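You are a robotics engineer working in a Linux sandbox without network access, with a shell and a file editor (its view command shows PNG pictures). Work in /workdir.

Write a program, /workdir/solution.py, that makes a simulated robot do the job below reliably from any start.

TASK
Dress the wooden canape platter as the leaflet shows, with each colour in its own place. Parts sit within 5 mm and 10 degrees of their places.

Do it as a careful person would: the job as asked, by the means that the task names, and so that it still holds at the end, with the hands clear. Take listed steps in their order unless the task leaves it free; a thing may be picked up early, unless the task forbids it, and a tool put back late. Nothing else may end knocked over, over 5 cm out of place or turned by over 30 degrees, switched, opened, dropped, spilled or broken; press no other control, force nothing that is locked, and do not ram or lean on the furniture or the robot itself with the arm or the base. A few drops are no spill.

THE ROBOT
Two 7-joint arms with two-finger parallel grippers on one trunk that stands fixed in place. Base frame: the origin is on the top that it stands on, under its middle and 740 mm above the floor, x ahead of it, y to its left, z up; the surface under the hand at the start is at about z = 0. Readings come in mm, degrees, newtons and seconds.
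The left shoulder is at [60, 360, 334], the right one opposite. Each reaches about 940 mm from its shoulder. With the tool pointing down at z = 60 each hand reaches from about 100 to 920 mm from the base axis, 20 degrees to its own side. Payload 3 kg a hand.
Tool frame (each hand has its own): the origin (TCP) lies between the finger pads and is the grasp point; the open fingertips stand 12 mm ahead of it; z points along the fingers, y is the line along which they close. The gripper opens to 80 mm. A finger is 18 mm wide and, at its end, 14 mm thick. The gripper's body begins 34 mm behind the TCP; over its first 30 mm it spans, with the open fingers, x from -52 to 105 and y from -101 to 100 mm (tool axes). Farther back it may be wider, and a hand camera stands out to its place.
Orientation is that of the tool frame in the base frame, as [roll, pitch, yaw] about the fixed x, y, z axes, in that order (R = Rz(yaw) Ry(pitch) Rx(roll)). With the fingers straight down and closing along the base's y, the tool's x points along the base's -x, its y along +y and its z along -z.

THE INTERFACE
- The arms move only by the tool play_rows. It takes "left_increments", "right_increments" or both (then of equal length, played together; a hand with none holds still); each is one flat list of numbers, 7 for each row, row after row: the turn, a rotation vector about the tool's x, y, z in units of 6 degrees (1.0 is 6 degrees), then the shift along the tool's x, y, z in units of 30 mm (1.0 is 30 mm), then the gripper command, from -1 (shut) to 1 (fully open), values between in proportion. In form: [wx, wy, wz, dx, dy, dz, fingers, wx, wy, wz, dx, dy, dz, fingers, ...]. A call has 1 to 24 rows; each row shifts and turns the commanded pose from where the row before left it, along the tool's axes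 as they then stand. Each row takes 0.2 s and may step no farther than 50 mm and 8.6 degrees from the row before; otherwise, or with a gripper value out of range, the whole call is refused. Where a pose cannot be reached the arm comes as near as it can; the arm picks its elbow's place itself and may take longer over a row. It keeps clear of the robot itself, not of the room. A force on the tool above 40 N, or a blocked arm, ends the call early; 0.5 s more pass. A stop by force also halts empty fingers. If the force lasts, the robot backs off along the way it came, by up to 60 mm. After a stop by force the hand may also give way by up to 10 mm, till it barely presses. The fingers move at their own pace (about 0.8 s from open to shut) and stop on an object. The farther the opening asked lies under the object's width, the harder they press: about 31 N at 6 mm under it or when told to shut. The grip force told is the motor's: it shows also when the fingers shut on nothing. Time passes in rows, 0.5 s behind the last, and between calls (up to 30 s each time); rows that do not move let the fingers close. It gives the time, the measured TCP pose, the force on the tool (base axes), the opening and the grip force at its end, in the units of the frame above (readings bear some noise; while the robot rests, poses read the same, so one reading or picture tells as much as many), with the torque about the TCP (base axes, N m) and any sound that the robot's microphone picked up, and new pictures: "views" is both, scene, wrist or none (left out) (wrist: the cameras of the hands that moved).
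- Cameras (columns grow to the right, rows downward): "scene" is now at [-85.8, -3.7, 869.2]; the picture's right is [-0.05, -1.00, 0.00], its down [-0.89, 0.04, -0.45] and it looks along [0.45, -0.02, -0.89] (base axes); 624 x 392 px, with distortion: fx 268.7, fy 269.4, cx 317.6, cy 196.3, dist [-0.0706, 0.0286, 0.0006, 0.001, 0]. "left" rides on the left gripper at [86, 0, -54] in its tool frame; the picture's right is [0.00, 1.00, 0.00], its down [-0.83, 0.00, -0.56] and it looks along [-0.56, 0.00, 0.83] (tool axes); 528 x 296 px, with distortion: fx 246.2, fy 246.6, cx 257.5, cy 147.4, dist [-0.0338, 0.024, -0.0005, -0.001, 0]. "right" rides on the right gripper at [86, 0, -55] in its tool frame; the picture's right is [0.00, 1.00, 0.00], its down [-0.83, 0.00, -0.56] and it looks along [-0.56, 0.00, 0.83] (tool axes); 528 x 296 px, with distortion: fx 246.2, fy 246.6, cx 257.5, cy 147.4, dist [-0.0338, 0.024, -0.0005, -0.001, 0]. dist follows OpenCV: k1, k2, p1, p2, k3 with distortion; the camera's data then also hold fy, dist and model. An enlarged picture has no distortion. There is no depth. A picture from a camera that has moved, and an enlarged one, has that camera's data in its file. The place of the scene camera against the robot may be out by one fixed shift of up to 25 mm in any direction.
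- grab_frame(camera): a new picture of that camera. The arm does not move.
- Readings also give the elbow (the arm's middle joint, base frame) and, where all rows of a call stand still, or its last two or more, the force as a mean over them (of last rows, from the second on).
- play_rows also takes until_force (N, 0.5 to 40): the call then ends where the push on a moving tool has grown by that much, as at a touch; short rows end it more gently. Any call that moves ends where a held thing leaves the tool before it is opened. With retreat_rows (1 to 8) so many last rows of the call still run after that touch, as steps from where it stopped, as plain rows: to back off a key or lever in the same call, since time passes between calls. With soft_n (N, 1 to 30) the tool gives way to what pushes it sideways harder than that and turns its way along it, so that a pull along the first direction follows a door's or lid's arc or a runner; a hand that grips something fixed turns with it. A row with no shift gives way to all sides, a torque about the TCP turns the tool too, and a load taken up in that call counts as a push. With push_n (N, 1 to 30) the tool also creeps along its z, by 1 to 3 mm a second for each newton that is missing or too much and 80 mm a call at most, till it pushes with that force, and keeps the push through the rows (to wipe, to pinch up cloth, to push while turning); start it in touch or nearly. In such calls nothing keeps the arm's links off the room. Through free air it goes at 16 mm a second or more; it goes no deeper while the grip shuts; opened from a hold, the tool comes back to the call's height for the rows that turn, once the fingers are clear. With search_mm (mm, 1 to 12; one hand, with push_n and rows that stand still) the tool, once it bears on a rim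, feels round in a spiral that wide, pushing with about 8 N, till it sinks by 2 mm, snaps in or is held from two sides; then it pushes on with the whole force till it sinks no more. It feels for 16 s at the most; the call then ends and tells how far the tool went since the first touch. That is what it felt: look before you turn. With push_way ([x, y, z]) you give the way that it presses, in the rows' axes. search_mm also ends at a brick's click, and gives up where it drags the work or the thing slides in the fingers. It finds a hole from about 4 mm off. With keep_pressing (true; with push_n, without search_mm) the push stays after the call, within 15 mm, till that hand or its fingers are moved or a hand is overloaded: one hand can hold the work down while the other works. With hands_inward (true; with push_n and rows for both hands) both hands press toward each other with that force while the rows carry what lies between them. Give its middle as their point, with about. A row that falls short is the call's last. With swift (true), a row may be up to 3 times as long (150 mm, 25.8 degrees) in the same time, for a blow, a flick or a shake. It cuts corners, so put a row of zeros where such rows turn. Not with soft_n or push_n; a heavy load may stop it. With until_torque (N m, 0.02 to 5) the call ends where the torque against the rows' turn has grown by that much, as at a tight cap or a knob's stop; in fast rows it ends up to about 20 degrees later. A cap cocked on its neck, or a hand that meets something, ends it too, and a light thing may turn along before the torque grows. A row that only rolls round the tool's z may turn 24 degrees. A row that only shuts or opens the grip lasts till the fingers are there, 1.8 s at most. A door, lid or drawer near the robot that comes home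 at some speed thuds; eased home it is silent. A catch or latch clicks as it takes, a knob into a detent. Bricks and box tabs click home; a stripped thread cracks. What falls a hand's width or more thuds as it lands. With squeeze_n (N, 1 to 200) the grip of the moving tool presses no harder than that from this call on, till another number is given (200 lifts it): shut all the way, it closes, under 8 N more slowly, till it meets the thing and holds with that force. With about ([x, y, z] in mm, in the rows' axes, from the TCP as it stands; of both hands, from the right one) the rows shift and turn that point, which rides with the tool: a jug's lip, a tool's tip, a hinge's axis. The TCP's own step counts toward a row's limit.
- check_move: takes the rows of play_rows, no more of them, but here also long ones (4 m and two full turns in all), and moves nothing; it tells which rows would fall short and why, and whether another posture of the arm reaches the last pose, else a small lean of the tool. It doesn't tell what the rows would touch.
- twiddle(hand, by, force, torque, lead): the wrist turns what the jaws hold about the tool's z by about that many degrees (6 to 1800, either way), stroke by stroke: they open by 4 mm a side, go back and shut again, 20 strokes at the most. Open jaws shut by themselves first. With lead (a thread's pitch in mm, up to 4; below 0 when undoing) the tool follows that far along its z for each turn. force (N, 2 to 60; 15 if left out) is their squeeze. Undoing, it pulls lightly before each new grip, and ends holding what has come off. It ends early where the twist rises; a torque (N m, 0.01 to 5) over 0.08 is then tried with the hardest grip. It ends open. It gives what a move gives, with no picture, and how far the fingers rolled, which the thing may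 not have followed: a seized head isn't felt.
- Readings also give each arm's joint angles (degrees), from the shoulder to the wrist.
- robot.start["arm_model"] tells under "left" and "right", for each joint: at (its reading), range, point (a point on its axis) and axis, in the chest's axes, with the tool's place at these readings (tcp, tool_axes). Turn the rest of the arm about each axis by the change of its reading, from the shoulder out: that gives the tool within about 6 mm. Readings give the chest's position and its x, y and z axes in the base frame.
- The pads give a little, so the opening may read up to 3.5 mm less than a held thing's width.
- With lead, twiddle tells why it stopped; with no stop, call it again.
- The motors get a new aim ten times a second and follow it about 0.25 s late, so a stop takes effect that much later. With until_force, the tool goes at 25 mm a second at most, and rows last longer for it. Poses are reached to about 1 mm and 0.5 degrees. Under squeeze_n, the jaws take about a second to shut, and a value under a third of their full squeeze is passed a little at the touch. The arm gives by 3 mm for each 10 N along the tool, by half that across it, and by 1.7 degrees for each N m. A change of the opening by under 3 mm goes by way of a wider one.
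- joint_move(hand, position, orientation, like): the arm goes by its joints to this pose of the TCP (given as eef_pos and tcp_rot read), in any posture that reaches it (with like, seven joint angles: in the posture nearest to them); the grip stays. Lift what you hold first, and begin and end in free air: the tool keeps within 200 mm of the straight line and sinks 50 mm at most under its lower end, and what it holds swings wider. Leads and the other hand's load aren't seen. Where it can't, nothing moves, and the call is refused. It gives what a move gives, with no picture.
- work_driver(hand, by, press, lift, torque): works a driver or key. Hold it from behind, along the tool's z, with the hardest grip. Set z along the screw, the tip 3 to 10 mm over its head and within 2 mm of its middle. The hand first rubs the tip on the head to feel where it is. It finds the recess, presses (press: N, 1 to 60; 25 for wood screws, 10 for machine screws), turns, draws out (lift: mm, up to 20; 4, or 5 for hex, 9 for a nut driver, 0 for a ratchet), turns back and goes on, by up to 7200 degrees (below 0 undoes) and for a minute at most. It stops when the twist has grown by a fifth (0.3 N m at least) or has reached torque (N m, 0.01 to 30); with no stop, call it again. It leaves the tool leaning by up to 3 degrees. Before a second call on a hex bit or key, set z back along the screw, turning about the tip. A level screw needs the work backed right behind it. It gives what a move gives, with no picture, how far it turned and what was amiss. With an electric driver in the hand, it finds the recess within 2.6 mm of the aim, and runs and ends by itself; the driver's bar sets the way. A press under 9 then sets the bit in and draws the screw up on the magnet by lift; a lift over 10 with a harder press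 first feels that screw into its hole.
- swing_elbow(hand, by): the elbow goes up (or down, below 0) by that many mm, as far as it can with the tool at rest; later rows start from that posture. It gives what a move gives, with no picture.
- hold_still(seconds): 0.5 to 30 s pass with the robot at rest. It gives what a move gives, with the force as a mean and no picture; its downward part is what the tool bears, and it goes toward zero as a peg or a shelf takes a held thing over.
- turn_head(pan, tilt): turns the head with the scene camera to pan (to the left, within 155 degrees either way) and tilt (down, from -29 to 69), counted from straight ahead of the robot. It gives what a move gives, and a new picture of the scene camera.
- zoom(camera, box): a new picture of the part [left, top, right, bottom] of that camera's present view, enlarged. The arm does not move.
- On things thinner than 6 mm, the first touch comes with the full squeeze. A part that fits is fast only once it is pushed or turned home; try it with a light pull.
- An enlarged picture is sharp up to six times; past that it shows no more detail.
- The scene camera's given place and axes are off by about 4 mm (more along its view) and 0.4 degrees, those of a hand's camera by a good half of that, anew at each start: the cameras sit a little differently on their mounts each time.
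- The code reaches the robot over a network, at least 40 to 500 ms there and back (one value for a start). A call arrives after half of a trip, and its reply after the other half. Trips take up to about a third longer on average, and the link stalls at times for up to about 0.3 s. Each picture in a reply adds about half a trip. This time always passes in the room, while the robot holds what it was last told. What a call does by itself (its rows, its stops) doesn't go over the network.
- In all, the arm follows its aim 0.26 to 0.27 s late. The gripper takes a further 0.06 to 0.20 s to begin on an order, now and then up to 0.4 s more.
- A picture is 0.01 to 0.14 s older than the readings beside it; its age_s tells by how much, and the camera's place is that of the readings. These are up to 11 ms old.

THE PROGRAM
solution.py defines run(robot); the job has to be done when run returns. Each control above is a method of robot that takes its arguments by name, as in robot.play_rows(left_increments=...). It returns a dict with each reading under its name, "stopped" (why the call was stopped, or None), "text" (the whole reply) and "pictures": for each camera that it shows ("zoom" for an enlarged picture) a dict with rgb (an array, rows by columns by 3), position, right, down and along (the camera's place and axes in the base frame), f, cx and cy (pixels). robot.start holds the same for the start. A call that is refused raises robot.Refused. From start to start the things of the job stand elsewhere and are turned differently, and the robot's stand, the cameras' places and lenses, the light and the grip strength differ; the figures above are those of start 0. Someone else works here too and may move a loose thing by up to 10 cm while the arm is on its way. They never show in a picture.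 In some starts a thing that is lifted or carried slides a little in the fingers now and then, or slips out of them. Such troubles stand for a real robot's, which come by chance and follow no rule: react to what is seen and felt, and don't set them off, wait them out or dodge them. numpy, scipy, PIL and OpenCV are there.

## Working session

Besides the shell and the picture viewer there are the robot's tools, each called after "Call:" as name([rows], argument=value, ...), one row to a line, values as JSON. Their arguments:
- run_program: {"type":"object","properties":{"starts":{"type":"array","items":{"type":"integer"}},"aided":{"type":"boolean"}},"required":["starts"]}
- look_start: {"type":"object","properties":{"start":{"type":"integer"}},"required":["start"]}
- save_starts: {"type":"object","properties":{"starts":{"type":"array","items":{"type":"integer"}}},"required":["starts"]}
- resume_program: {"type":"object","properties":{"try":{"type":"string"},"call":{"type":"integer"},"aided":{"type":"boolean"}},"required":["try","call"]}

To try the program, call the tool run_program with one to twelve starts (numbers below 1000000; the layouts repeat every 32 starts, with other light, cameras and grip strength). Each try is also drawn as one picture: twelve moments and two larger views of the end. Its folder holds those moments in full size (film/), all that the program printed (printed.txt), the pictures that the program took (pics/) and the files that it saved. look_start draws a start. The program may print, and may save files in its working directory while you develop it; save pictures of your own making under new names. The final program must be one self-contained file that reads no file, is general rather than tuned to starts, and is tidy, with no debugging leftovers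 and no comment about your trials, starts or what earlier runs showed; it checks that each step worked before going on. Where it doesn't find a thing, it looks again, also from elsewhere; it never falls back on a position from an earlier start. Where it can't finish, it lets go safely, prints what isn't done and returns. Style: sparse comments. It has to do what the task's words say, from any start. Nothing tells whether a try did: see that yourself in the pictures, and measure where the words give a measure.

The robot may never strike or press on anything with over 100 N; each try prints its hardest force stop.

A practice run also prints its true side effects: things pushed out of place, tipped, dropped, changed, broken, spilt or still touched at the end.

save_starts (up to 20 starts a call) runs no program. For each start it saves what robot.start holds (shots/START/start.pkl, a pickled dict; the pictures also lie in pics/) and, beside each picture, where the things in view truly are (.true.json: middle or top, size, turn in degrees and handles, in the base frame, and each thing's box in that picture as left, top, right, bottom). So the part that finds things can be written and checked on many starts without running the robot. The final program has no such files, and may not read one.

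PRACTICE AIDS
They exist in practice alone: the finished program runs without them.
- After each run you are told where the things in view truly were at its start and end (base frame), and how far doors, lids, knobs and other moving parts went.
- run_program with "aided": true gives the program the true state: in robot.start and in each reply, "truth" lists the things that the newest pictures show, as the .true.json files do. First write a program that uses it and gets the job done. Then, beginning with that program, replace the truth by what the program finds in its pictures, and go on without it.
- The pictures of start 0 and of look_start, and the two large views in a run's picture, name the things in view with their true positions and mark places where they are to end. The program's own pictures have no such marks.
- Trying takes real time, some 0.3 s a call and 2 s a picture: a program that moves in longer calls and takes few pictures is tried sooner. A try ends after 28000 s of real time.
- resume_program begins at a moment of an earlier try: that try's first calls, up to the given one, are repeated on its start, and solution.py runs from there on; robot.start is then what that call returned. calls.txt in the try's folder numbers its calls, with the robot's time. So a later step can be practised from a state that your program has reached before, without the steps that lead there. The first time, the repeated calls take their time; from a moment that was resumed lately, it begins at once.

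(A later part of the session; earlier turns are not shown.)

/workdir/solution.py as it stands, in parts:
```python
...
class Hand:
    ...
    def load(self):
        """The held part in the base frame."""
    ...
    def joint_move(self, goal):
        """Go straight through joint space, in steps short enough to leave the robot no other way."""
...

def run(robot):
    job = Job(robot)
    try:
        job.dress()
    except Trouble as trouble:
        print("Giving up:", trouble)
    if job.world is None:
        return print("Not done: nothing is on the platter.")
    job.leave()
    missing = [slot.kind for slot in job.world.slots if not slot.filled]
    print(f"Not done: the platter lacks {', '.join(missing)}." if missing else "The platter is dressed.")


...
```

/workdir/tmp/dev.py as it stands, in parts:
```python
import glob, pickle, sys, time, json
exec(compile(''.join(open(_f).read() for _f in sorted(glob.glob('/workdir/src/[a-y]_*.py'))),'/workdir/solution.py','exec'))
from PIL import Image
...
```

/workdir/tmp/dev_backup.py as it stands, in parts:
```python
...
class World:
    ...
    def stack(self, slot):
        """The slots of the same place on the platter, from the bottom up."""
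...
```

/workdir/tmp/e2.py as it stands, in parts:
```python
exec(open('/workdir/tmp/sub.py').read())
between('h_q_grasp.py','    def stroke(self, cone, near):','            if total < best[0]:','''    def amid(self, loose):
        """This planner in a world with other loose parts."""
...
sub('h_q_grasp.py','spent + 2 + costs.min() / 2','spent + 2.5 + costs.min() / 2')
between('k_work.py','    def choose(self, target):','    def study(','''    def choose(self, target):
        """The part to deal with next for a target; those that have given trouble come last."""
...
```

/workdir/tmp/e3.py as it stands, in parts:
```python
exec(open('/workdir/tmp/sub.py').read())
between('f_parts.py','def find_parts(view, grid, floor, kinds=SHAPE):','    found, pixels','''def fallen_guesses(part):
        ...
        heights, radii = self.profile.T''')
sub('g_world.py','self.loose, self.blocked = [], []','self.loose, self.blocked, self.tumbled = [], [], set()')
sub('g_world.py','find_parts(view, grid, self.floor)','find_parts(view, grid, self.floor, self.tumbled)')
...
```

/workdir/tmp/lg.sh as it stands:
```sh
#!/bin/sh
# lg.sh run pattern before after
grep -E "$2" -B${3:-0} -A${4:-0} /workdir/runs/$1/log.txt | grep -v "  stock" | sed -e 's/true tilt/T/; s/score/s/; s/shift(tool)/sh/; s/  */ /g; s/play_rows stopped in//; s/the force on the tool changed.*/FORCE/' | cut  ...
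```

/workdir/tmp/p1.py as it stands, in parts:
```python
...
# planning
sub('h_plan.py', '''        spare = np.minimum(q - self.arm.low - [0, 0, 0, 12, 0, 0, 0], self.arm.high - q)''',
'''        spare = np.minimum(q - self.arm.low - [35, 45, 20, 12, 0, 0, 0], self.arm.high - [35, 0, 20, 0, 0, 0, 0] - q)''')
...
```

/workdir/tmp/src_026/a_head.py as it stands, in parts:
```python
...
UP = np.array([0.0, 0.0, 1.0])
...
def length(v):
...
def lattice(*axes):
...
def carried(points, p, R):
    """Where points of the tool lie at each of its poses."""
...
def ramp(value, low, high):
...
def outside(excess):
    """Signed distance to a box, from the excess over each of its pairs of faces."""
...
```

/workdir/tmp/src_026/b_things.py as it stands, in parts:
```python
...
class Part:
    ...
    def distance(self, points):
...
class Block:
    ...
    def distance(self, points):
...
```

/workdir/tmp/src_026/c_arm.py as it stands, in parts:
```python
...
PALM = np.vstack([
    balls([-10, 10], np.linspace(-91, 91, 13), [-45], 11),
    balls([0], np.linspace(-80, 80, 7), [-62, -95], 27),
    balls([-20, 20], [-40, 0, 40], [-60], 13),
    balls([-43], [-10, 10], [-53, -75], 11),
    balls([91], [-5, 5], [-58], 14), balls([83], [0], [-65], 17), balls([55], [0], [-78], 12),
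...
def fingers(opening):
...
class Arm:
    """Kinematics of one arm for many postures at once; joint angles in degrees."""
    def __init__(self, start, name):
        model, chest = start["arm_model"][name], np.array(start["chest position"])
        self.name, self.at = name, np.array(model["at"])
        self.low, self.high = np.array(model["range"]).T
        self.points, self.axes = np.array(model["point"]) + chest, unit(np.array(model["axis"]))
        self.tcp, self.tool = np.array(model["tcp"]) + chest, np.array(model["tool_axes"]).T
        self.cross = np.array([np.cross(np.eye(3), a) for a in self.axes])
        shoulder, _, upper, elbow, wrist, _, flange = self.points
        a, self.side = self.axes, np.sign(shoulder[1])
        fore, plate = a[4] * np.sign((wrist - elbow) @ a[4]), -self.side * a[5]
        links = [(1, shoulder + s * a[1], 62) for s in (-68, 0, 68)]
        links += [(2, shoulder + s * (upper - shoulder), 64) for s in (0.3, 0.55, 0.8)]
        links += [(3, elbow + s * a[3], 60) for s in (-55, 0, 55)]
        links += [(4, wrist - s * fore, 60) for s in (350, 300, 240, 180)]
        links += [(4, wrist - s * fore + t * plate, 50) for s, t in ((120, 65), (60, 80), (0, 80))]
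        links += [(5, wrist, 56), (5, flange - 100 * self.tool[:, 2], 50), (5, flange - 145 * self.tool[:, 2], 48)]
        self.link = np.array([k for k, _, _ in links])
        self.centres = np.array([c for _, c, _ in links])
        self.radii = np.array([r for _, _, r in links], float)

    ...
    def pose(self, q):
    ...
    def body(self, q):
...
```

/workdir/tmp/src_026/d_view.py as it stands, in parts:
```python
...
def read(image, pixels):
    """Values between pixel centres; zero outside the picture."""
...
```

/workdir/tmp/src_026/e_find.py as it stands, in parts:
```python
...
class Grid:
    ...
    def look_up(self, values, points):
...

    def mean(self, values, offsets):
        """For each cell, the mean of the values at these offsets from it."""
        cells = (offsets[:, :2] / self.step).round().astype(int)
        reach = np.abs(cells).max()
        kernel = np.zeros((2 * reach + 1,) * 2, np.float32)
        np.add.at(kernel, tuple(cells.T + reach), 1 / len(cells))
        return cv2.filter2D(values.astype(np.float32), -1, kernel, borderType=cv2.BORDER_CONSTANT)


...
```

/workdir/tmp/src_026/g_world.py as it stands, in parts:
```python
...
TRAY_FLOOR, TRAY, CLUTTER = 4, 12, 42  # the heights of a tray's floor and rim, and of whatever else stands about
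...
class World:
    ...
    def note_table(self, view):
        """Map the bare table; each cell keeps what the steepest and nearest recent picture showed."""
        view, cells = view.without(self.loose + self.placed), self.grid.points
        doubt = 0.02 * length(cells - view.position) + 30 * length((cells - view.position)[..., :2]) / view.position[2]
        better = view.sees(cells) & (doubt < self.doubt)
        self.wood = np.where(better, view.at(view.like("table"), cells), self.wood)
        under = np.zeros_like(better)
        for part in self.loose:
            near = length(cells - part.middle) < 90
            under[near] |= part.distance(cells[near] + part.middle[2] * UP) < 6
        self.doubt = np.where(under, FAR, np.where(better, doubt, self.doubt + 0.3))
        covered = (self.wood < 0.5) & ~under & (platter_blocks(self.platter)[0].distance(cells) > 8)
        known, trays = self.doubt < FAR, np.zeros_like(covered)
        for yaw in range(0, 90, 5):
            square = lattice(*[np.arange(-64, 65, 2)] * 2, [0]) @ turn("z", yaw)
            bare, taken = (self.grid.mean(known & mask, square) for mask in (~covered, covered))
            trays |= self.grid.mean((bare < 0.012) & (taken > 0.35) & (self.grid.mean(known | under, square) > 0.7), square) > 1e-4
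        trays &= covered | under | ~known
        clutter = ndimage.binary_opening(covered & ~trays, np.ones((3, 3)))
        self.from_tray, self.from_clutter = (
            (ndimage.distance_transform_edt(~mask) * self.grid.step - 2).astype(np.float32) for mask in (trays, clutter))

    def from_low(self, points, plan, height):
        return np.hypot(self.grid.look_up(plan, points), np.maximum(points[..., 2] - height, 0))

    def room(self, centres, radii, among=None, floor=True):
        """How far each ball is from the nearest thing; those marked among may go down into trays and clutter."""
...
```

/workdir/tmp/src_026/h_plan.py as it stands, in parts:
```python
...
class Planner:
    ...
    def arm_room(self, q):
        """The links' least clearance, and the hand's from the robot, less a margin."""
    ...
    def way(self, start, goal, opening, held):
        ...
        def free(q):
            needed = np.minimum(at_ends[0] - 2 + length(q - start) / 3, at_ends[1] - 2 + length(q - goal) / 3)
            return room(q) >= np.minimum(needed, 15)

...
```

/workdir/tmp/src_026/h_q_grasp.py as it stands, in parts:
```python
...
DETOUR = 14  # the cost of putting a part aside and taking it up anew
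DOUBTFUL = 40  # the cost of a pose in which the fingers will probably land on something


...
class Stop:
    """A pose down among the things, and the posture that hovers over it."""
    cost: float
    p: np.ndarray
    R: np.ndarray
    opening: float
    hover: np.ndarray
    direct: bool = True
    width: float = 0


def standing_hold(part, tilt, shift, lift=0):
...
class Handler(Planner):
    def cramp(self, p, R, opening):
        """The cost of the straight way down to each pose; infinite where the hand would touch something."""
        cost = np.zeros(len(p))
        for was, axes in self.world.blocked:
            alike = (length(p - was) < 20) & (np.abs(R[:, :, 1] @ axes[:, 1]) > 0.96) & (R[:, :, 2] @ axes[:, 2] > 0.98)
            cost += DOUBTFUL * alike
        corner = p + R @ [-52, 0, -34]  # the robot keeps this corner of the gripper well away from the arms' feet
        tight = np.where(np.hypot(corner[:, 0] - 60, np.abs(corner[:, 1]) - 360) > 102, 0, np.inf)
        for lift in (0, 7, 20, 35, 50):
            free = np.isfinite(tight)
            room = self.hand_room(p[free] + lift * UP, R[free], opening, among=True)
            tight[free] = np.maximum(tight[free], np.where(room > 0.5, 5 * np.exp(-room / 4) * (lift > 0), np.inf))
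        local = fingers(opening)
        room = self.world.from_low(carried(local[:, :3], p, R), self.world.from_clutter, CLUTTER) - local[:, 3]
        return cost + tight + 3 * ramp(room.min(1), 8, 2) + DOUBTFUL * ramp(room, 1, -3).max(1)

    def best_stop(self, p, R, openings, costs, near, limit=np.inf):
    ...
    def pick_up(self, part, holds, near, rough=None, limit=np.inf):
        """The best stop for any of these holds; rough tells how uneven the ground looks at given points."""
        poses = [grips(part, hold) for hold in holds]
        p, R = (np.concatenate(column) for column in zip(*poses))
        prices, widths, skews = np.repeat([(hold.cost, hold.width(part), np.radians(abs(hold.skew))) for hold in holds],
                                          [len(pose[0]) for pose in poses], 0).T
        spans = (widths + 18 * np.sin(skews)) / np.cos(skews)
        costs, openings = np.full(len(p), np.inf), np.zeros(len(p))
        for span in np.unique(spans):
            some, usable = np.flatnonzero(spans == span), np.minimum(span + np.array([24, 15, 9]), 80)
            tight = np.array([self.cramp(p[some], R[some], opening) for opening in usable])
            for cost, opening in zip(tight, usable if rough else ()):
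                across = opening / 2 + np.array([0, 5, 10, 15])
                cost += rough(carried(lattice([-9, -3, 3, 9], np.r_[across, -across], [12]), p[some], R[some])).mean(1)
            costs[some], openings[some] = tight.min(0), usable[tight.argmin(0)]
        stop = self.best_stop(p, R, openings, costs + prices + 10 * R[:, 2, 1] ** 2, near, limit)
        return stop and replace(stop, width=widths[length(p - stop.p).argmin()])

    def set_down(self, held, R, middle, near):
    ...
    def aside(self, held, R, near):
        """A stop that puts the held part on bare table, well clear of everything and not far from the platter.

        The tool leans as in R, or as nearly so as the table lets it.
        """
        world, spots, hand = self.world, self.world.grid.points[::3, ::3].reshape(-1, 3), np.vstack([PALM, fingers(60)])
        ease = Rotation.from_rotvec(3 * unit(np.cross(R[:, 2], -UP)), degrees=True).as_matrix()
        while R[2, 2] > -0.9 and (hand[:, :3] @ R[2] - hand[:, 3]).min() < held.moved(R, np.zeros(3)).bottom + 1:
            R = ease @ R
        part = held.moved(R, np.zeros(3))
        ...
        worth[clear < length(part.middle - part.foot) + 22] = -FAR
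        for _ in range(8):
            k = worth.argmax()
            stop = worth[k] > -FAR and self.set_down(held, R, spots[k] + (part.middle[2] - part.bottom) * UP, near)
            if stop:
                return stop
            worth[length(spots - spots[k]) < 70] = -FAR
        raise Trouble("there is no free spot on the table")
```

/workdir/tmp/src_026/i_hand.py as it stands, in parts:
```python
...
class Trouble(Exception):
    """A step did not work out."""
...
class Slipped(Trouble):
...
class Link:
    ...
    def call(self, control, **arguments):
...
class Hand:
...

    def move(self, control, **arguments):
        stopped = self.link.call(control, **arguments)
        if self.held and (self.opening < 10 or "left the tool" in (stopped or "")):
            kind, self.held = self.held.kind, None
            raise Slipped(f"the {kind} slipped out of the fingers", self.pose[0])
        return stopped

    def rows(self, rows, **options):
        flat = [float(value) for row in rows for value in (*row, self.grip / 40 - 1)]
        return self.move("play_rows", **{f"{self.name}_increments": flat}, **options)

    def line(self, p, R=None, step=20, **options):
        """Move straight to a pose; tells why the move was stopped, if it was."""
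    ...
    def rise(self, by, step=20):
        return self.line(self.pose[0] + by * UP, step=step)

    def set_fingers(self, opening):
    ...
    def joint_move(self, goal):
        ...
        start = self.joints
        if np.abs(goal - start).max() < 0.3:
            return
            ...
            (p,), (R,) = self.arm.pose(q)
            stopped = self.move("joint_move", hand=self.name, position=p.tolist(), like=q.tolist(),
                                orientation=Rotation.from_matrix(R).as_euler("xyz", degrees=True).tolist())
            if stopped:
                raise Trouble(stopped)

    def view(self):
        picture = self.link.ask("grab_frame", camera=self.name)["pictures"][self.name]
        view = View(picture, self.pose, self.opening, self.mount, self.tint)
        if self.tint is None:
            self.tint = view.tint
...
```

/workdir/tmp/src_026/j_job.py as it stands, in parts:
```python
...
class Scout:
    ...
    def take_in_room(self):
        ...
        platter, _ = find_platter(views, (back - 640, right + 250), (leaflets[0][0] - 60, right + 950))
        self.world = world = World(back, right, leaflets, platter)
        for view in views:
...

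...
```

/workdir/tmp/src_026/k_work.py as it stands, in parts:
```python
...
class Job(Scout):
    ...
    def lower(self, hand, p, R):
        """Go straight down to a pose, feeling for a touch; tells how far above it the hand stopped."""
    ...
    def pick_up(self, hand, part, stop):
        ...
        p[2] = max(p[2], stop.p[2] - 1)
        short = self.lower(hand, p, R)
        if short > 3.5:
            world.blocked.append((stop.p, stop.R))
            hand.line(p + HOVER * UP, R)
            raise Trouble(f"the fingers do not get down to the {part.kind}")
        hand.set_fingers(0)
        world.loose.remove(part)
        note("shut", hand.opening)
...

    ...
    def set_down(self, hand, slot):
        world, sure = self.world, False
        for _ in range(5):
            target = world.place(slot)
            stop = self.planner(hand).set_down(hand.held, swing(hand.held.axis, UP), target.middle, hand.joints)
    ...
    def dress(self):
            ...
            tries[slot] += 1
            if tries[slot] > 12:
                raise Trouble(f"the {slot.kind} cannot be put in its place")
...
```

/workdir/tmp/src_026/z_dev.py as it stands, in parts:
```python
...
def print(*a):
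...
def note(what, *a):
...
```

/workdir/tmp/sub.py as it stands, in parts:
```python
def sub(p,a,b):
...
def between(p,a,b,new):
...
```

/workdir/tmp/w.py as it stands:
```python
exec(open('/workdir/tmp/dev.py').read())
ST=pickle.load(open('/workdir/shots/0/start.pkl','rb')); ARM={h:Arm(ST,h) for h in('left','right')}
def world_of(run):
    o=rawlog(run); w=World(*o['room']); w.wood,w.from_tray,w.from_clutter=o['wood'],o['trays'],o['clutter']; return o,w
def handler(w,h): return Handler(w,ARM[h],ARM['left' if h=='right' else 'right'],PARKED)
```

View /workdir/tmp/g.png

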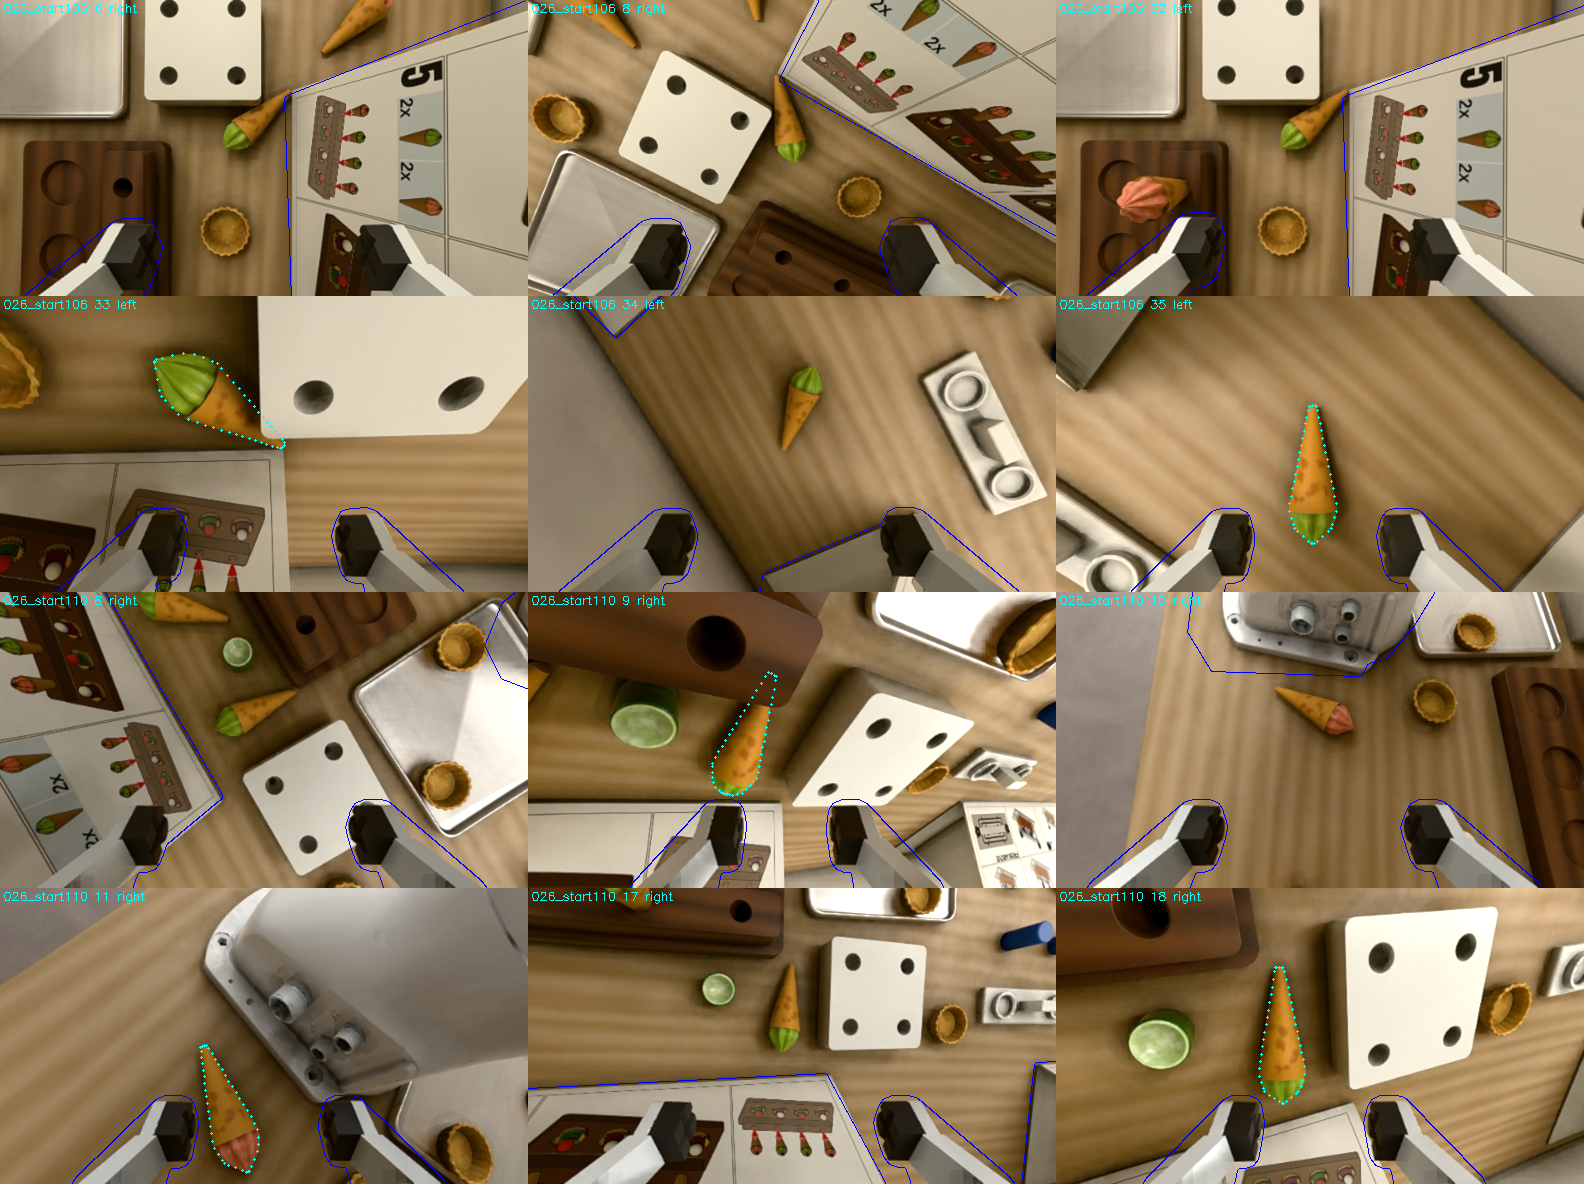

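```bash
cd /workdir; cat > tmp/t.py <<'E'
exec(open('/workdir/tmp/w.py').read())
for run,i,h,like,d in [('026_start106',35,'left',[2,-9,17,96,-24,63,-117],[-5,27,0,10,-21,-17,27]),('026_start110',11,'right',[-5,0,-29,137,12,86,-29],[-3,32,-29,27,11,-31,-27])]:
    o,w=world_of(run); arm=ARM[h]; pl=handler(w,h); q0=np.array(o['log'][i]['r'][h+'_joint angles']); like=np.array(like,float); qs=like+d
    print(run,'back',w.back,w.leaflets,'\n hover',q0,o['log'][i]['r'][h+'_eef_pos'],'\n stop',qs,arm.pose(qs)[0],arm.pose(qs)[1][0][:,2],'goal',arm.pose(like)[0])
    for q in [q0,qs]+list(np.linspace(q0,like,6)[1:]):
        b=arm.body(q)[0]; r=w.room(b[4:],arm.radii[4:]); p,R=arm.pose(q); H=np.vstack([PALM,fingers(30)]); c=carried(H[:,:3],p,R)[0]; rh=w.room(c,H[:,3])
        print('  ',p[0],'arm',r.min().round(),r.argmin()+4,b[r.argmin()+4].round(),'hand',rh.min().round(),c[rh.argmin()].round(),'own',pl.arm_room(q[None]))
E
python tmp/t.py; grep -n "" runs/026_start110/calls.txt | sed -n '45,62p'; sh tmp/lg.sh 026_start110 "v11\]" | cut -c1-60; for r in 99 113; do sh tmp/lg.sh 026_start$r "slipped" 7 0 | cut -c1-170; done
```

```text
026_start106 back 804.0 [array([585.72,  -7.6 ,   1.9 ]), array([584.18, 751.9 ,  -0.36])] 
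 hover [ -8.   25.7   2.6 127.1 -84.7  14.8 -65.7] [625.6, 379.4, 83.5] 
 stop [ -3.  18.  17. 106. -45.  46. -90.] [[733.33 262.64 298.68]] [ 0.39  0.35 -0.85] goal [[634.9  211.75 637.06]]
   [625.44 378.85  83.38] arm 93.0 4 [134. 371. 491.] hand 59.0 [638. 290. 169.] own [82.53]
   [733.33 262.64 298.68] arm 99.0 17 [655. 192. 468.] hand 5.0 [788. 192. 348.] own [89.3]
   [695.51 370.03 195.85] arm 100.0 4 [115. 366. 498.] hand 39.0 [701. 273. 274.] own [90.49]
   [728.84 348.15 316.37] arm 106.0 4 [ 95. 363. 504.] hand 22.0 [771. 267. 362.] own [96.04]
   [727.42 313.68 433.8 ] arm 109.0 4 [ 75. 361. 507.] hand 24.0 [769. 234. 482.] own [99.1]
   [695.1  267.55 541.57] arm 110.0 4 [ 53. 360. 508.] hand 60.0 [733. 189. 595.] own [99.63]
   [634.9  211.75 637.06] arm 108.0 4 [ 33. 361. 506.] hand 129.0 [664. 134. 696.] own [97.6]
026_start110 back 692.0 [array([ 482.81, -606.56,    0.06]), array([481.75, 148.76,   0.05])] 
 hover [  9.5  31.5 -79.9 168.5  18.7  60.7 -56.1] [15.4, -507.4, 89.4] 
 stop [ -8.  32. -58. 164.  23.  55. -56.] [[  38.44 -516.14   45.68]] [-0.33  0.7  -0.63] goal [[ 357.53 -510.62  216.91]]
   [  14.81 -507.23   89.4 ] arm 85.0 4 [ 149. -345.  482.] hand 15.0 [  29. -484.   95.] own [50.9]
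   [  38.44 -516.14   45.68] arm 83.0 17 [ 105. -657.  171.] hand -3.0 [  24. -526.   39.] own [73.22]
   [  80.35 -521.38   82.9 ] arm 93.0 4 [ 133. -351.  491.] hand 20.0 [  63. -533.   65.] own [83.21]
   [ 152.56 -529.45   90.08] arm 100.0 4 [ 116. -356.  498.] hand 21.0 [ 121. -625.   73.] own [90.37]
   [ 226.64 -530.81  114.32] arm 106.0 4 [  98. -359.  504.] hand 63.0 [ 206. -629.   94.] own [95.55]
   [ 296.91 -524.81  156.95] arm 109.0 4 [  79. -361.  507.] hand 83.0 [ 287. -625.  138.] own [98.69]
   [ 357.53 -510.62  216.91] arm 110.0 4 [  60. -360.  508.] hand 144.0 [ 430. -544.  252.] own [99.73]
45:45 162.0 s play_rows
46:46 163.4 s play_rows
47:47 164.9 s play_rows
48:48 194.5 s joint_move
49:49 196.2 s joint_move
50:50 197.9 s play_rows
51:51 198.0 s grab_frame
52:52 228.8 s joint_move
53:53 230.6 s joint_move
54:54 233.1 s play_rows
55:55 233.2 s grab_frame
56:56 234.3 s play_rows
57:57 239.6 s play_rows
58:58 240.5 s play_rows
59:59 242.9 s play_rows
60:60 245.8 s play_rows
61:61 246.9 s play_rows
62:62 248.0 s play_rows
[233s v11] hover salmon right [ 5.6 -500.5 11.8] tilt 79.2 y
[243s v11] lowered [-0.2 -0.4 1. ] True
[246s v11] shut 31.6
[247s v11] stopped  row 3 (right hand): the held thing left 
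[247s v11] PRINT the salmon slipped out of the fingers
[248s v11] stopped  row 3 (right hand): the held thing left 
[279s v11] posture right [ -5. 0. -29. 137. 12. 86. -29.] [ 
[279s v11] stopped joint_move stopped (right hand): the forc
[279s v11] PRINT stopped (right hand): the force on the tool
[71s v6] leaflet 0 [565.3 19.9 -2. ] [-0.8 -0. -0. ] 0.8947368421052632
[71s v6] plan salmon right [495.5 -65.6 11.8] (np.float64(24.8), False, array([ 7., 5., -100.]), 59)
[103s v7] hover salmon right [495.3 -65.3 11. ] tilt 80.0 yaw 86.8 s 0.88 
[112s v7] lowered [-0. -0.5 0.8] False
[116s v7] shut 14.0
[117s v7] stopped  row 3 (right hand): the held thing left the tool; the commanded pose is now the measured one
[117s v7] PRINT the salmon slipped out of the fingers
[75s v7] leaflet 0 [585.6 -51.3 0.2] [-0.4 0. 0. ] 0.6666666666666666
[75s v7] plan avocado right [526. 111.4 11.8] (np.float64(31.9), False, array([ 9., -18., -98.]), 80)
[108s v8] hover avocado right [526.4 111.1 10.8] tilt 78.7 yaw 8.1 s 0.92 err [-0.6 0.1 -0.2] T 80 yaw 100.0 
[118s v8] lowered [0.4 0.6 1. ] True
[122s v8] shut 32.9
[124s v8] aside [ 638.5 -452.8 18.7]
[142s v8] stopped  row 24 (right hand): the held thing left the tool; the commanded pose is now the measured one
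[142s v8] PRINT the avocado slipped out of the fingers
```

```bash
cd /workdir; sh tmp/lg.sh 026_start106 "v35\]" | cut -c1-60; awk '$2>840 && $2<900' runs/026_start106/calls.txt; ls runs/026_start106 runs/026_start106/film; python - <<'E'
exec(open('/workdir/tmp/w.py').read())
for r in sorted(glob.glob('/workdir/runs/026*')):
    o,w=world_of(r.split('/')[-1]); print(r[-3:],w.back,w.right,[ (w.back-l[0]).round() for l in w.leaflets],end=' | ')
E
```

```text
[861s v35] hover avocado left [637.2 387.6 11.7] tilt 78.8 y
[870s v35] lowered [-0.2 0.2 0.6] False
[873s v35] shut 29.6
[879s v35] posture left [ 2. -9. 17. 96. -24. 63. -117.] [ -
[879s v35] stopped joint_move stopped (left hand): the force
[879s v35] PRINT stopped (left hand): the force on the tool 
[879s v35] aside [645.4 372.1 18.8]
[892s v35] lowered [ 0.4 -0.6 2.2] True
185 845.2 s joint_move
186 846.7 s play_rows
187 846.8 s grab_frame
188 855.0 s joint_move
189 856.6 s joint_move
190 858.3 s joint_move
191 860.8 s play_rows
192 860.9 s grab_frame
193 861.9 s play_rows
194 867.1 s play_rows
195 868.0 s play_rows
196 870.0 s play_rows
197 873.1 s play_rows
198 875.1 s play_rows
199 878.8 s joint_move
200 880.9 s joint_move
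201 882.2 s joint_move
202 883.1 s play_rows
203 888.5 s play_rows
204 889.5 s play_rows
205 891.5 s play_rows
206 892.8 s play_rows
207 894.8 s play_rows
runs/026_start106:
calls.txt
film
film.png
log.txt
out.pkl
pics
printed.txt
solution.py

runs/026_start106/film:
00_0s.png
01_24s.png
02_101s.png
03_141s.png
04_200s.png
05_251s.png
06_330s.png
07_430s.png
08_528s.png
09_634s.png
10_845s.png
11_964s.png
103 792.0 -640.0 [np.float64(203.0), np.float64(209.0)] | 105 788.0 -692.0 [np.float64(204.0), np.float64(203.0)] | 106 804.0 -588.0 [np.float64(218.0), np.float64(220.0)] | 110 692.0 -1140.0 [np.float64(209.0), np.float64(210.0)] | 111 792.0 -588.0 [np.float64(206.0), np.float64(207.0)] | 112 792.0 -688.0 [np.float64(216.0), np.float64(209.0)] | 113 796.0 -640.0 [np.float64(212.0), np.float64(213.0)] | 114 796.0 -592.0 [np.float64(212.0), np.float64(214.0)] | 119 792.0 -688.0 [np.float64(207.0), np.float64(207.0)] | t97 796.0 -588.0 [np.float64(225.0), np.float64(214.0)] | t98 800.0 -688.0 [np.float64(211.0), np.float64(215.0)] | t99 792.0 -540.0 [np.float64(228.0), np.float64(209.0)] | 
```

```bash
cd /workdir; python tmp/sv.py 026_start110:40,41,45,46 026_start112:$(grep -B3 "do not get down" runs/026_start112/log.txt | grep hover | sed 's/.* v\([0-9]*\)\].*/\1/' | head -2 | awk '{print $1-1","$1}' | paste -sd,) 026_start111:$(grep -B3 "do not get down" runs/026_start111/log.txt | grep hover | sed 's/.* v\([0-9]*\)\].*/\1/' | head -2 | awk '{print $1-1","$1}' | paste -sd,); for r in 112 111 119 114; do echo $r; python tmp/an.py 026_start$r | cut -c1-130; done
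```

```text
112
v8 plan salmon left [656.3 120.3 12.1] ((22.3), False, ([-2, -36, -93]), 51)
v9 aside [653.4 279.1 20.2]
v14 plan avocado left [436.7 221.4 13.6] ((24.7), False, ([2, -22, -97]), 38)
v15 hover avocado left [438.6 220.7 12.1] tilt 84.4 yaw 24.7 s 0.72 err [0.6 -0.3 -3.9] T 91 yaw 114.0 
v15 lowered [1 0.5 12.3] True
v15 PRINT the fingers do not get down to the avocado
v20 plan avocado left [436.3 221.7 13.6] ((22.3), False, ([-21, -30, -93]), 29)
v21 hover avocado left [438.2 220.5 11.8] tilt 83.8 yaw 24.7 s 0.83 err [0.2 -0.5 -4.2] T 91 yaw 114.0 
v21 lowered [0.4 -0.3 9.7] True
v21 PRINT the fingers do not get down to the avocado
v22 plan avocado left [437.3 220.6 13.6] ((25.0), False, ([-7, -2, -100]), 47)
v23 hover avocado left [439.3 220.4 12.3] tilt 85.5 yaw 25.2 s 0.83 err [1.3 -0.6 -3.7] T 91 yaw 114.0 
v23 lowered [-0.4 1.6 9.8] True
v23 PRINT the fingers do not get down to the avocado
v24 plan avocado left [437.3 220.6 13.6] ((25.0), False, ([-7, 4, -100]), 65)
v25 hover avocado left [438.6 220 12.4] tilt 85.9 yaw 25.6 s 0.88 err [0.6 -1 -3.6] T 91 yaw 114.0 
v25 lowered [-0.7 -0.9 9.2] True
v25 PRINT the fingers do not get down to the avocado
v32 plan avocado left [436.4 221.6 13.5] ((24.5), False, ([-28, 17, -95]), 65)
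v33 hover avocado left [438.3 220.5 12] tilt 83.3 yaw 25.6 s 0.88 err [0.3 -0.5 -4] T 91 yaw 114.0 
v33 lowered [0.1 -0.1 7.9] True
v33 PRINT the fingers do not get down to the avocado
v34 plan avocado right [436.9 220.8 13.4] ((23.5), False, ([19, -1, -98]), 51)
v35 hover avocado right [440.1 220.7 12.4] tilt 85.4 yaw 25.7 s 0.83 err [2.1 -0.3 -3.6] T 91 yaw 114.0 
v35 aside [619 -488.5 16.1]
v41 PRINT The platter is dressed.
v41 real 2772 cpu 622 MB 135
111
v9 plan salmon right [513.5 156.6 11.7] ((19.1), False, ([3, 12, -99]), 29)
v10 aside [200 88.9 17.9]
v15 plan avocado left [504.6 62.5 11.8] ((19.1), False, ([-17, -12, -98]), 65)
v16 aside [213.1 29.8 16.1]
v26 lowered [-0.4 0.6 8.6] True
v26 PRINT the fingers do not get down to the salmon
v28 lowered [2.5 -0.5 9.5] True
v28 PRINT the fingers do not get down to the salmon
v30 lowered [-0.6 0.1 7.2] True
v30 PRINT the fingers do not get down to the salmon
v32 hover salmon left [390.5 411.2 10.9] tilt 79.2 yaw -52.4 s 0.02 
v32 PRINT the salmon is no longer where it was
v37 PRINT The platter is dressed.
v37 real 2220 cpu 377 MB 134
119
v8 plan avocado right [478.6 223 10.9] ((29.7), False, ([-6, 8, -99]), 80)
v9 lowered [0.6 -0.8 4.4] True
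v9 PRINT the fingers do not get down to the avocado
v10 plan avocado right [478.9 223.1 10.9] ((34.2), False, ([11, -12, -99]), 80)
v11 aside [211.8 20.7 19.1]
v12 plan salmon right [532.7 43.3 11.5] ((21.0), False, ([16, 8, -98]), 56)
v13 aside [599.3 -520 20.3]
v20 held avocado right [416.3 -133.8 131.9] tilt 0.3 yaw -158.6 s 0.29 err [0.3 0.2 0.9] T 2 yaw -114.0 | sh [0.5 -0.1 0.7] prior 
v28 held salmon left [432.9 7.5 132.4] tilt 0.3 yaw -150.2 s 0.30 err [2.9 1.5 1.4] T 4 yaw -61.0 | sh [-0.1 1.2 -0.1] prior err [
v28 lowered [-1 0.1 26.8] True
v29 PRINT the salmon does not go into its place
v29 aside [228.4 -10.1 19.3]
v29 lowered [0.1 -0 4.1] True
v33 PRINT The platter is dressed.
v33 real 2295 cpu 391 MB 135
114
v3 platter [389.5 -0.8 -102.5] 0.81 3.124230697890742
v8 plan avocado right [533.2 105.1 11] ((25.1), False, ([22, 15, -96]), 56)
v9 aside [259.8 78.4 18.2]
v10 PRINT the salmon has gone from its place
v11 plan salmon left [685.2 308.2 11.4] ((17.7), False, ([4, 1, -100]), 55)
v12 aside [213 -6.7 16.8]
v13 PRINT the avocado has gone from its place
v18 plan avocado left [519.9 104.9 11.7] ((20.7), False, ([1, -6, -100]), 42)
v19 aside [194 -105.2 15.9]
v30 lowered [-0.2 1.1 26.8] True
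v31 PRINT the salmon does not go into its place
v31 aside [222.6 -26.4 19.1]
v31 lowered [-0.7 -0 7.7] True
v35 PRINT The platter is dressed.
v35 real 2455 cpu 443 MB 136
```

View /workdir/tmp/g.png

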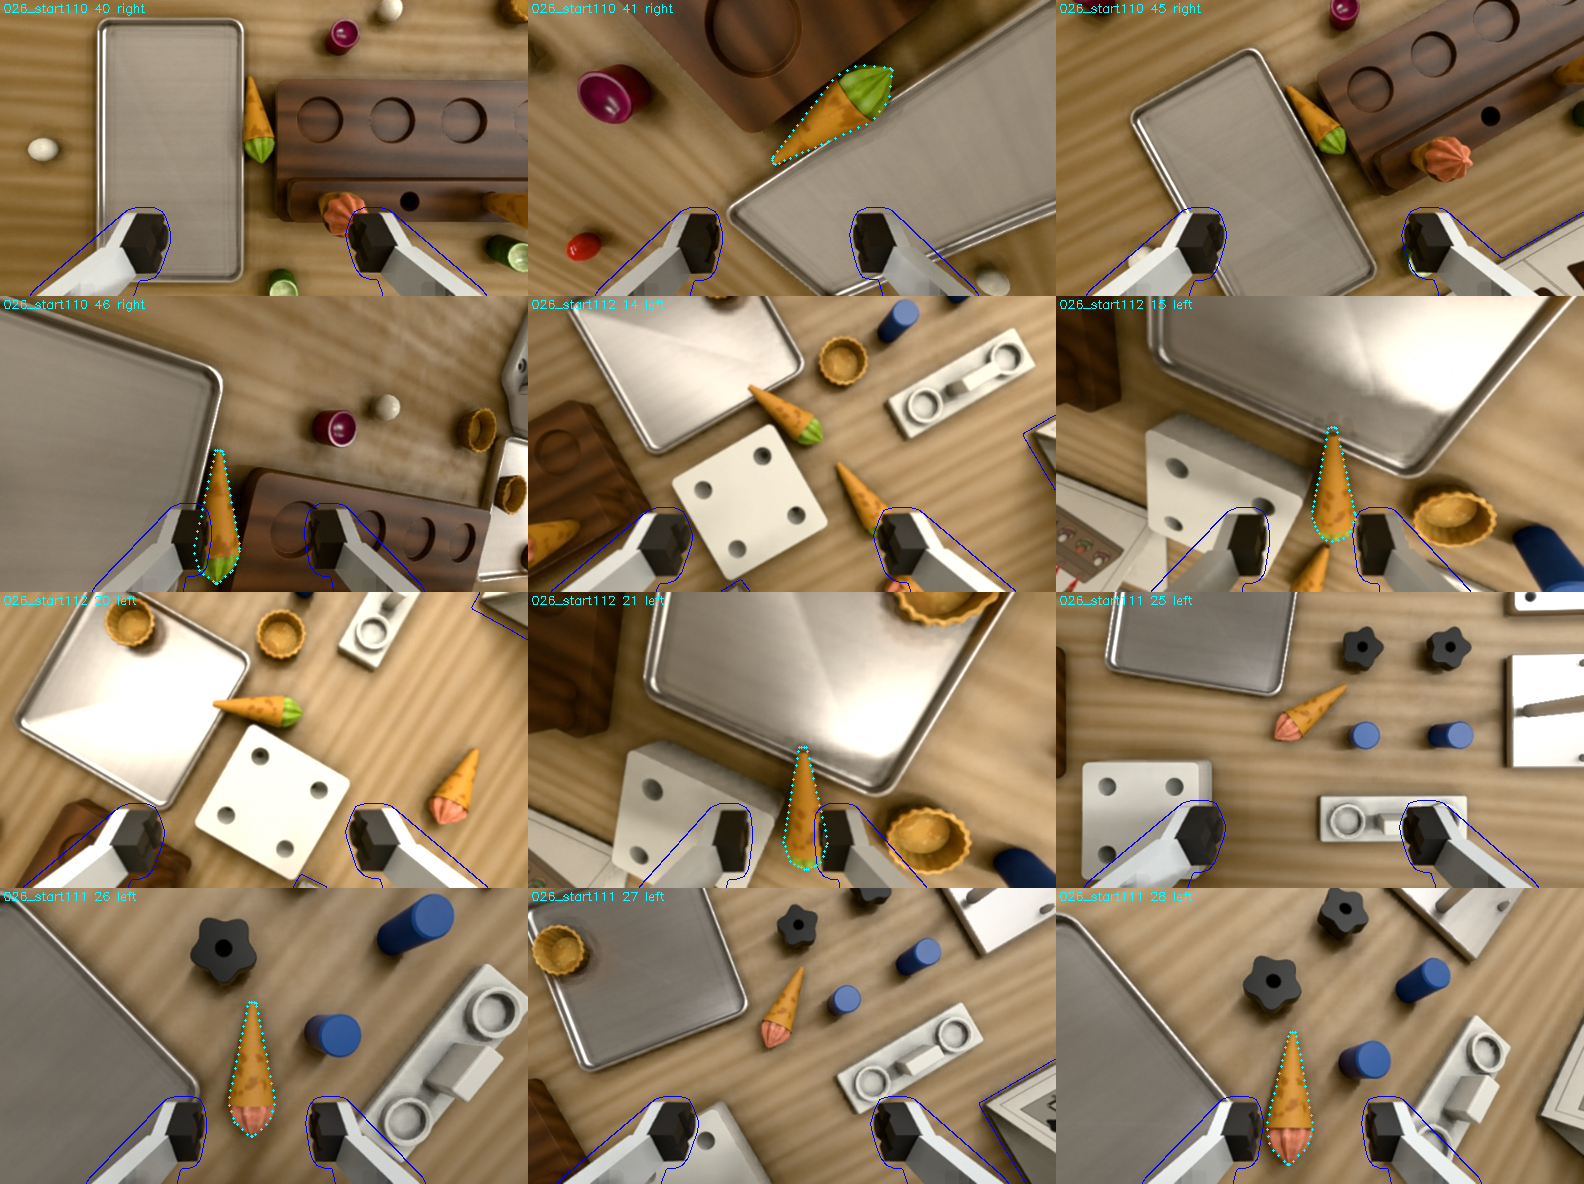

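```bash
cd /workdir; cat src/a_head.py src/b_things.py src/c_arm.py > solution.py; python - <<'E'
import pickle
s=pickle.load(open('/workdir/shots/0/start.pkl','rb'))
open('/workdir/solution.py','a').write('\nST='+repr({'arm_model':s['arm_model'],'chest position':s['chest position']})+'''
def run(robot):
    np.set_printoptions(precision=1,suppress=True)
    s=robot.start; arm=Arm(ST,'left'); q0=np.array(s['left_joint angles']); print(q0,s['left_eef_pos'])
    goal=np.array([2,-9,17,96,-24,63,-117.])
    for q in np.linspace(q0,goal,9)[1:]:
        (p,),(R,)=arm.pose(q)
        r=robot.joint_move(hand='left',position=p.tolist(),like=q.tolist(),orientation=Rotation.from_matrix(R).as_euler('xyz',degrees=True).tolist())
        print(np.array(r['left_joint angles'])-q,r['left_eef_pos'],r['left_ft_force'],r['clock'],r['stopped'],carried(PALM[:,:3],p[None],R[None])[0,:,0].max().round())
        if r['stopped']: break
''')
E
python -m py_compile solution.py
```

```text
(no output)
```

Call:
resume_program(try="026_start106", call=198)

```text
start 106: the program ran to its end; ended at 884 s after 8 calls; force stops 0; side effects: cb cone2 is still touched; picture: runs/027_start106/film.png
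truly, at the start (base frame, mm): canape platter middle [386.0, 7.0, 24.0], turned -90.0 degrees; tart shell middle [247.0, 95.0, 8.0], turned -123.0 degrees; beetroot cup middle [283.0, -307.0, 15.0], turned 41.0 degrees; mozzarella pearl middle [373.0, -431.0, 11.0], turned -28.0 degrees; salmon cone middle [648.0, 280.0, 11.0], turned 134.0 degrees; tart shell middle [149.0, 215.0, 8.0], turned 29.0 degrees; cucumber cup middle [253.0, -104.0, 11.0], turned -98.0 degrees; cherry tomato middle [185.0, -202.0, 11.0], turned 15.0 degrees; avocado cone middle [550.0, 382.0, 11.0], turned 163.0 degrees; tart shell middle [437.0, 373.0, 8.0], turned -2.0 degrees; beetroot cup middle [239.0, 5.0, 11.0], turned -158.0 degrees; mozzarella pearl middle [368.0, -374.0, 11.0], turned 23.0 degrees; avocado cone middle [547.0, 180.0, 11.0], turned -46.0 degrees; tart shell middle [515.0, 68.0, 8.0], turned -98.0 degrees; cucumber cup middle [335.0, -203.0, 15.0], turned 40.0 degrees; cherry tomato middle [458.0, -414.0, 11.0], turned 82.0 degrees
truly, at the end (base frame, mm): canape platter middle [386.0, 7.0, 24.0], turned -90.0 degrees; tart shell middle [247.0, 95.0, 8.0], turned -123.0 degrees; beetroot cup middle [283.0, -307.0, 15.0], turned 41.0 degrees; mozzarella pearl middle [373.0, -431.0, 11.0], turned -28.0 degrees; salmon cone middle [431.0, -101.0, 67.0], turned -92.0 degrees; tart shell middle [149.0, 215.0, 8.0], turned 29.0 degrees; cucumber cup middle [253.0, -104.0, 11.0], turned -98.0 degrees; cherry tomato middle [185.0, -202.0, 11.0], turned 15.0 degrees; avocado cone middle [431.0, 44.0, 67.0], turned -132.0 degrees; tart shell middle [437.0, 373.0, 8.0], turned -2.0 degrees; beetroot cup middle [239.0, 5.0, 11.0], turned -158.0 degrees; mozzarella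 pearl middle [368.0, -374.0, 11.0], turned 23.0 degrees; avocado cone middle [647.0, 219.0, 631.0], turned -54.0 degrees; tart shell middle [515.0, 68.0, 8.0], turned -98.0 degrees; cucumber cup middle [335.0, -203.0, 15.0], turned 40.0 degrees; cherry tomato middle [458.0, -414.0, 11.0], turned 82.0 degrees
[ -7.8  25.6   2.6 127.1 -83.1  15.1 -67.2] [627.1, 379.0, 84.9]
[-0.1  0.   0.3 -0.   0.9  0.3 -0.9] [674.1, 373.9, 153.3] [-0.3, -0.2, 0.4] 875.3 None 718.0
[-0.4 -0.1  0.4 -0.   0.1  0.3 -0.3] [707.1, 364.3, 226.5] [-0.4, 0.9, 0.3] 876.4 None 750.0
[-0.7 -0.   0.8 -0.   0.3  0.3 -0.4] [726.0, 349.9, 301.3] [0.3, -0.4, 0.2] 877.4 None 769.0
[-0.9  0.   1.  -0.  -0.1  0.2 -0.1] [731.6, 331.1, 376.8] [0.2, -0.7, 0.1] 878.6 None 774.0
[-1.  -0.1  1.   0.  -0.   0.1  0.2] [724.4, 307.3, 447.7] [-0.2, 0.5, 0.1] 879.6 None 766.0
[-0.8 -0.1  0.8  0.1  0.4 -0.  -0.4] [704.8, 278.7, 515.9] [-0.2, 0.2, -1.0] 880.7 None 744.0
[-0.2 -0.1  0.1  0.1  0.2 -0.2 -0.2] [675.6, 247.2, 578.4] [0.8, -1.4, -0.3] 882.4 None 711.0
[ 1.   0.1 -0.8  0.  -0.4  0.2  0.3] [635.2, 212.0, 637.2] [0.4, -0.4, -0.6] 883.5 None 664.0
```

```bash
cd /workdir; cat > tmp/e.py <<'E'
exec(open('/workdir/tmp/sub.py').read())
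sub('h_plan.py','np.minimum(needed, 15)','np.minimum(needed, 25)')
sub('g_world.py','''        self.from_tray, self.from_clutter = (
            (ndimage.distance_transform_edt(~mask) * self.grid.step - 2).astype(np.float32) for mask in (trays, clutter))

    def from_low(self, points, plan, height):
        return np.hypot(self.grid.look_up(plan, points), np.maximum(points[..., 2] - height, 0))
''','''        self.from_tray, self.from_clutter = self.grid.distance(trays), self.grid.distance(clutter)

    def from_low(self, points, plan, height):
        return outside(np.stack([self.grid.look_up(plan, points), points[..., 2] - height], -1))
''')
sub('e_find.py','''    def mean(self, values, offsets):''','''    def distance(self, mask):
        """For each cell, its signed distance from the marked ones."""
        cells = ndimage.distance_transform_edt(~mask) - ndimage.distance_transform_edt(mask) + mask - 0.5
        return (cells * self.step).astype(np.float32)

    def mean(self, values, offsets):''')
sub('h_q_grasp.py','''        room = self.world.from_low(carried(local[:, :3], p, R), self.world.from_clutter, CLUTTER) - local[:, 3]
        return cost + tight + 3 * ramp(room.min(1), 8, 2) + DOUBTFUL * ramp(room, 1, -3).max(1)
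''','''        room = (self.world.from_low(carried(local[:, :3], p, R), self.world.from_clutter, CLUTTER) - local[:, 3]).min(1)
        return cost + tight + 3 * ramp(room, 8, 2) + 5 * np.maximum(1 - room, 0)
''')
sub('h_q_grasp.py','''DOUBTFUL = 40  # the cost of a pose in which the fingers will probably land on something
''','''FUTILE = 40  # the cost of a pose like one that has failed
''')
sub('h_q_grasp.py','cost += DOUBTFUL * alike','cost += FUTILE * alike')
sub('h_q_grasp.py','''np.minimum(span + np.array([24, 15, 9]), 80)
            tight = np.array([self.cramp(p[some], R[some], opening) for opening in usable])
            for cost, opening in zip(tight, usable if rough else ()):
                across = opening / 2 + np.array([0, 5, 10, 15])
                cost += rough(carried(lattice([-9, -3, 3, 9], np.r_[across, -across], [12]), p[some], R[some])).mean(1)
''','''np.minimum(span + np.array([8, 15, 24]), 80)
            tight = np.array([self.cramp(p[some], R[some], opening) for opening in usable])
            tight[1:, np.isinf(tight[0])] = np.inf
            for cost, opening in zip(tight, usable if rough else ()):
                across = opening / 2 + np.array([0, 5, 10, 15])
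                tips = carried(lattice([-9, -3, 3, 9], np.r_[across, -across], [12]), p[some], R[some])
                on_rim = ramp(np.abs(self.world.grid.look_up(self.world.from_tray, tips) + 5), 14, 9) * (tips[..., 2] < TRAY + 1)
                cost += (rough(tips) * (1 + 5 * on_rim)).mean(1)
''')
between('i_hand.py','    def move(self','    def rows(','''    def move(self, control, **arguments):
        """Tells why the move was stopped, if it was. A part that has only shifted in the fingers counts as held."""
        stopped = self.link.call(control, **arguments)
        if self.held and stopped and "left the tool" in stopped:
            self.link.call("hold_still", seconds=1.5)
            note("left", self.opening)
        if self.held and self.opening < 5:
            kind, self.held = self.held.kind, None
            raise Slipped(f"the {kind} slipped out of the fingers", self.pose[0])
        return stopped

''')
sub('i_hand.py','''        return self.line(self.pose[0] + by * UP, step=step)
''','''        if stopped := self.line(self.pose[0] + by * UP, step=step):
            raise Trouble(stopped)
''')
sub('i_hand.py','''            stopped = self.move("joint_move", hand=self.name, position=p.tolist(), like=q.tolist(),
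                                orientation=Rotation.from_matrix(R).as_euler("xyz", degrees=True).tolist())
''','''            try:
                stopped = self.move("joint_move", hand=self.name, position=p.tolist(), like=q.tolist(),
                                    orientation=Rotation.from_matrix(R).as_euler("xyz", degrees=True).tolist())
            except NoWay:  # rows go where the robot refuses to plan by its joints
                poses = zip(*self.arm.pose(np.linspace(self.joints, q, 6)[1:]))
                stopped = next(filter(None, (self.line(*pose) for pose in poses)), None)
                if not stopped and length(self.pose[0] - p) > 5:
                    raise
''')
sub('k_work.py','''        short = self.lower(hand, p, R)
        if short > 3.5:
''','''        short = self.lower(hand, p, R)
        if short > 3.5 and stop.opening > stop.span + 6:  # a finger may get past if it stays close to the part
            hand.rise(4)
            hand.set_fingers(stop.span + 4)
            short = self.lower(hand, p, R)
        if short > 3.5:
''')
sub('h_q_grasp.py','''    width: float = 0
''','''    width: float = 0
    span: float = 0
''')
sub('h_q_grasp.py','''        return stop and replace(stop, width=widths[length(p - stop.p).argmin()])
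''','''        if stop:
            k = (length(p - stop.p) + length(R - stop.R).sum(1)).argmin()
            stop.width, stop.span = widths[k], spans[k]
        return stop
''')
sub('k_work.py','''        for _ in range(5):
            print(trouble)''','''        for _ in range(8):
            print(trouble)''')
sub('k_work.py','tries[slot] > 12','tries[slot] > 18')
sub('j_job.py','World(back, right, leaflets, platter)','World(back - 5, right, leaflets, platter)')
E
python tmp/e.py; grep -n "\.rise(" src/*.py
```

```text
src/j_job.py:61:            hand.rise(max(480 - hand.pose[0][2], 0), step=35)
src/k_work.py:119:            hand.rise(4)
src/k_work.py:131:            hand.rise(HOVER)
src/k_work.py:135:        hand.rise(HOVER, step=10)
src/k_work.py:156:        hand.rise(HOVER, step=10)
src/k_work.py:236:                        hand.rise(HOVER, step=10)
src/k_work.py:286:                    hand.rise(HOVER)
```

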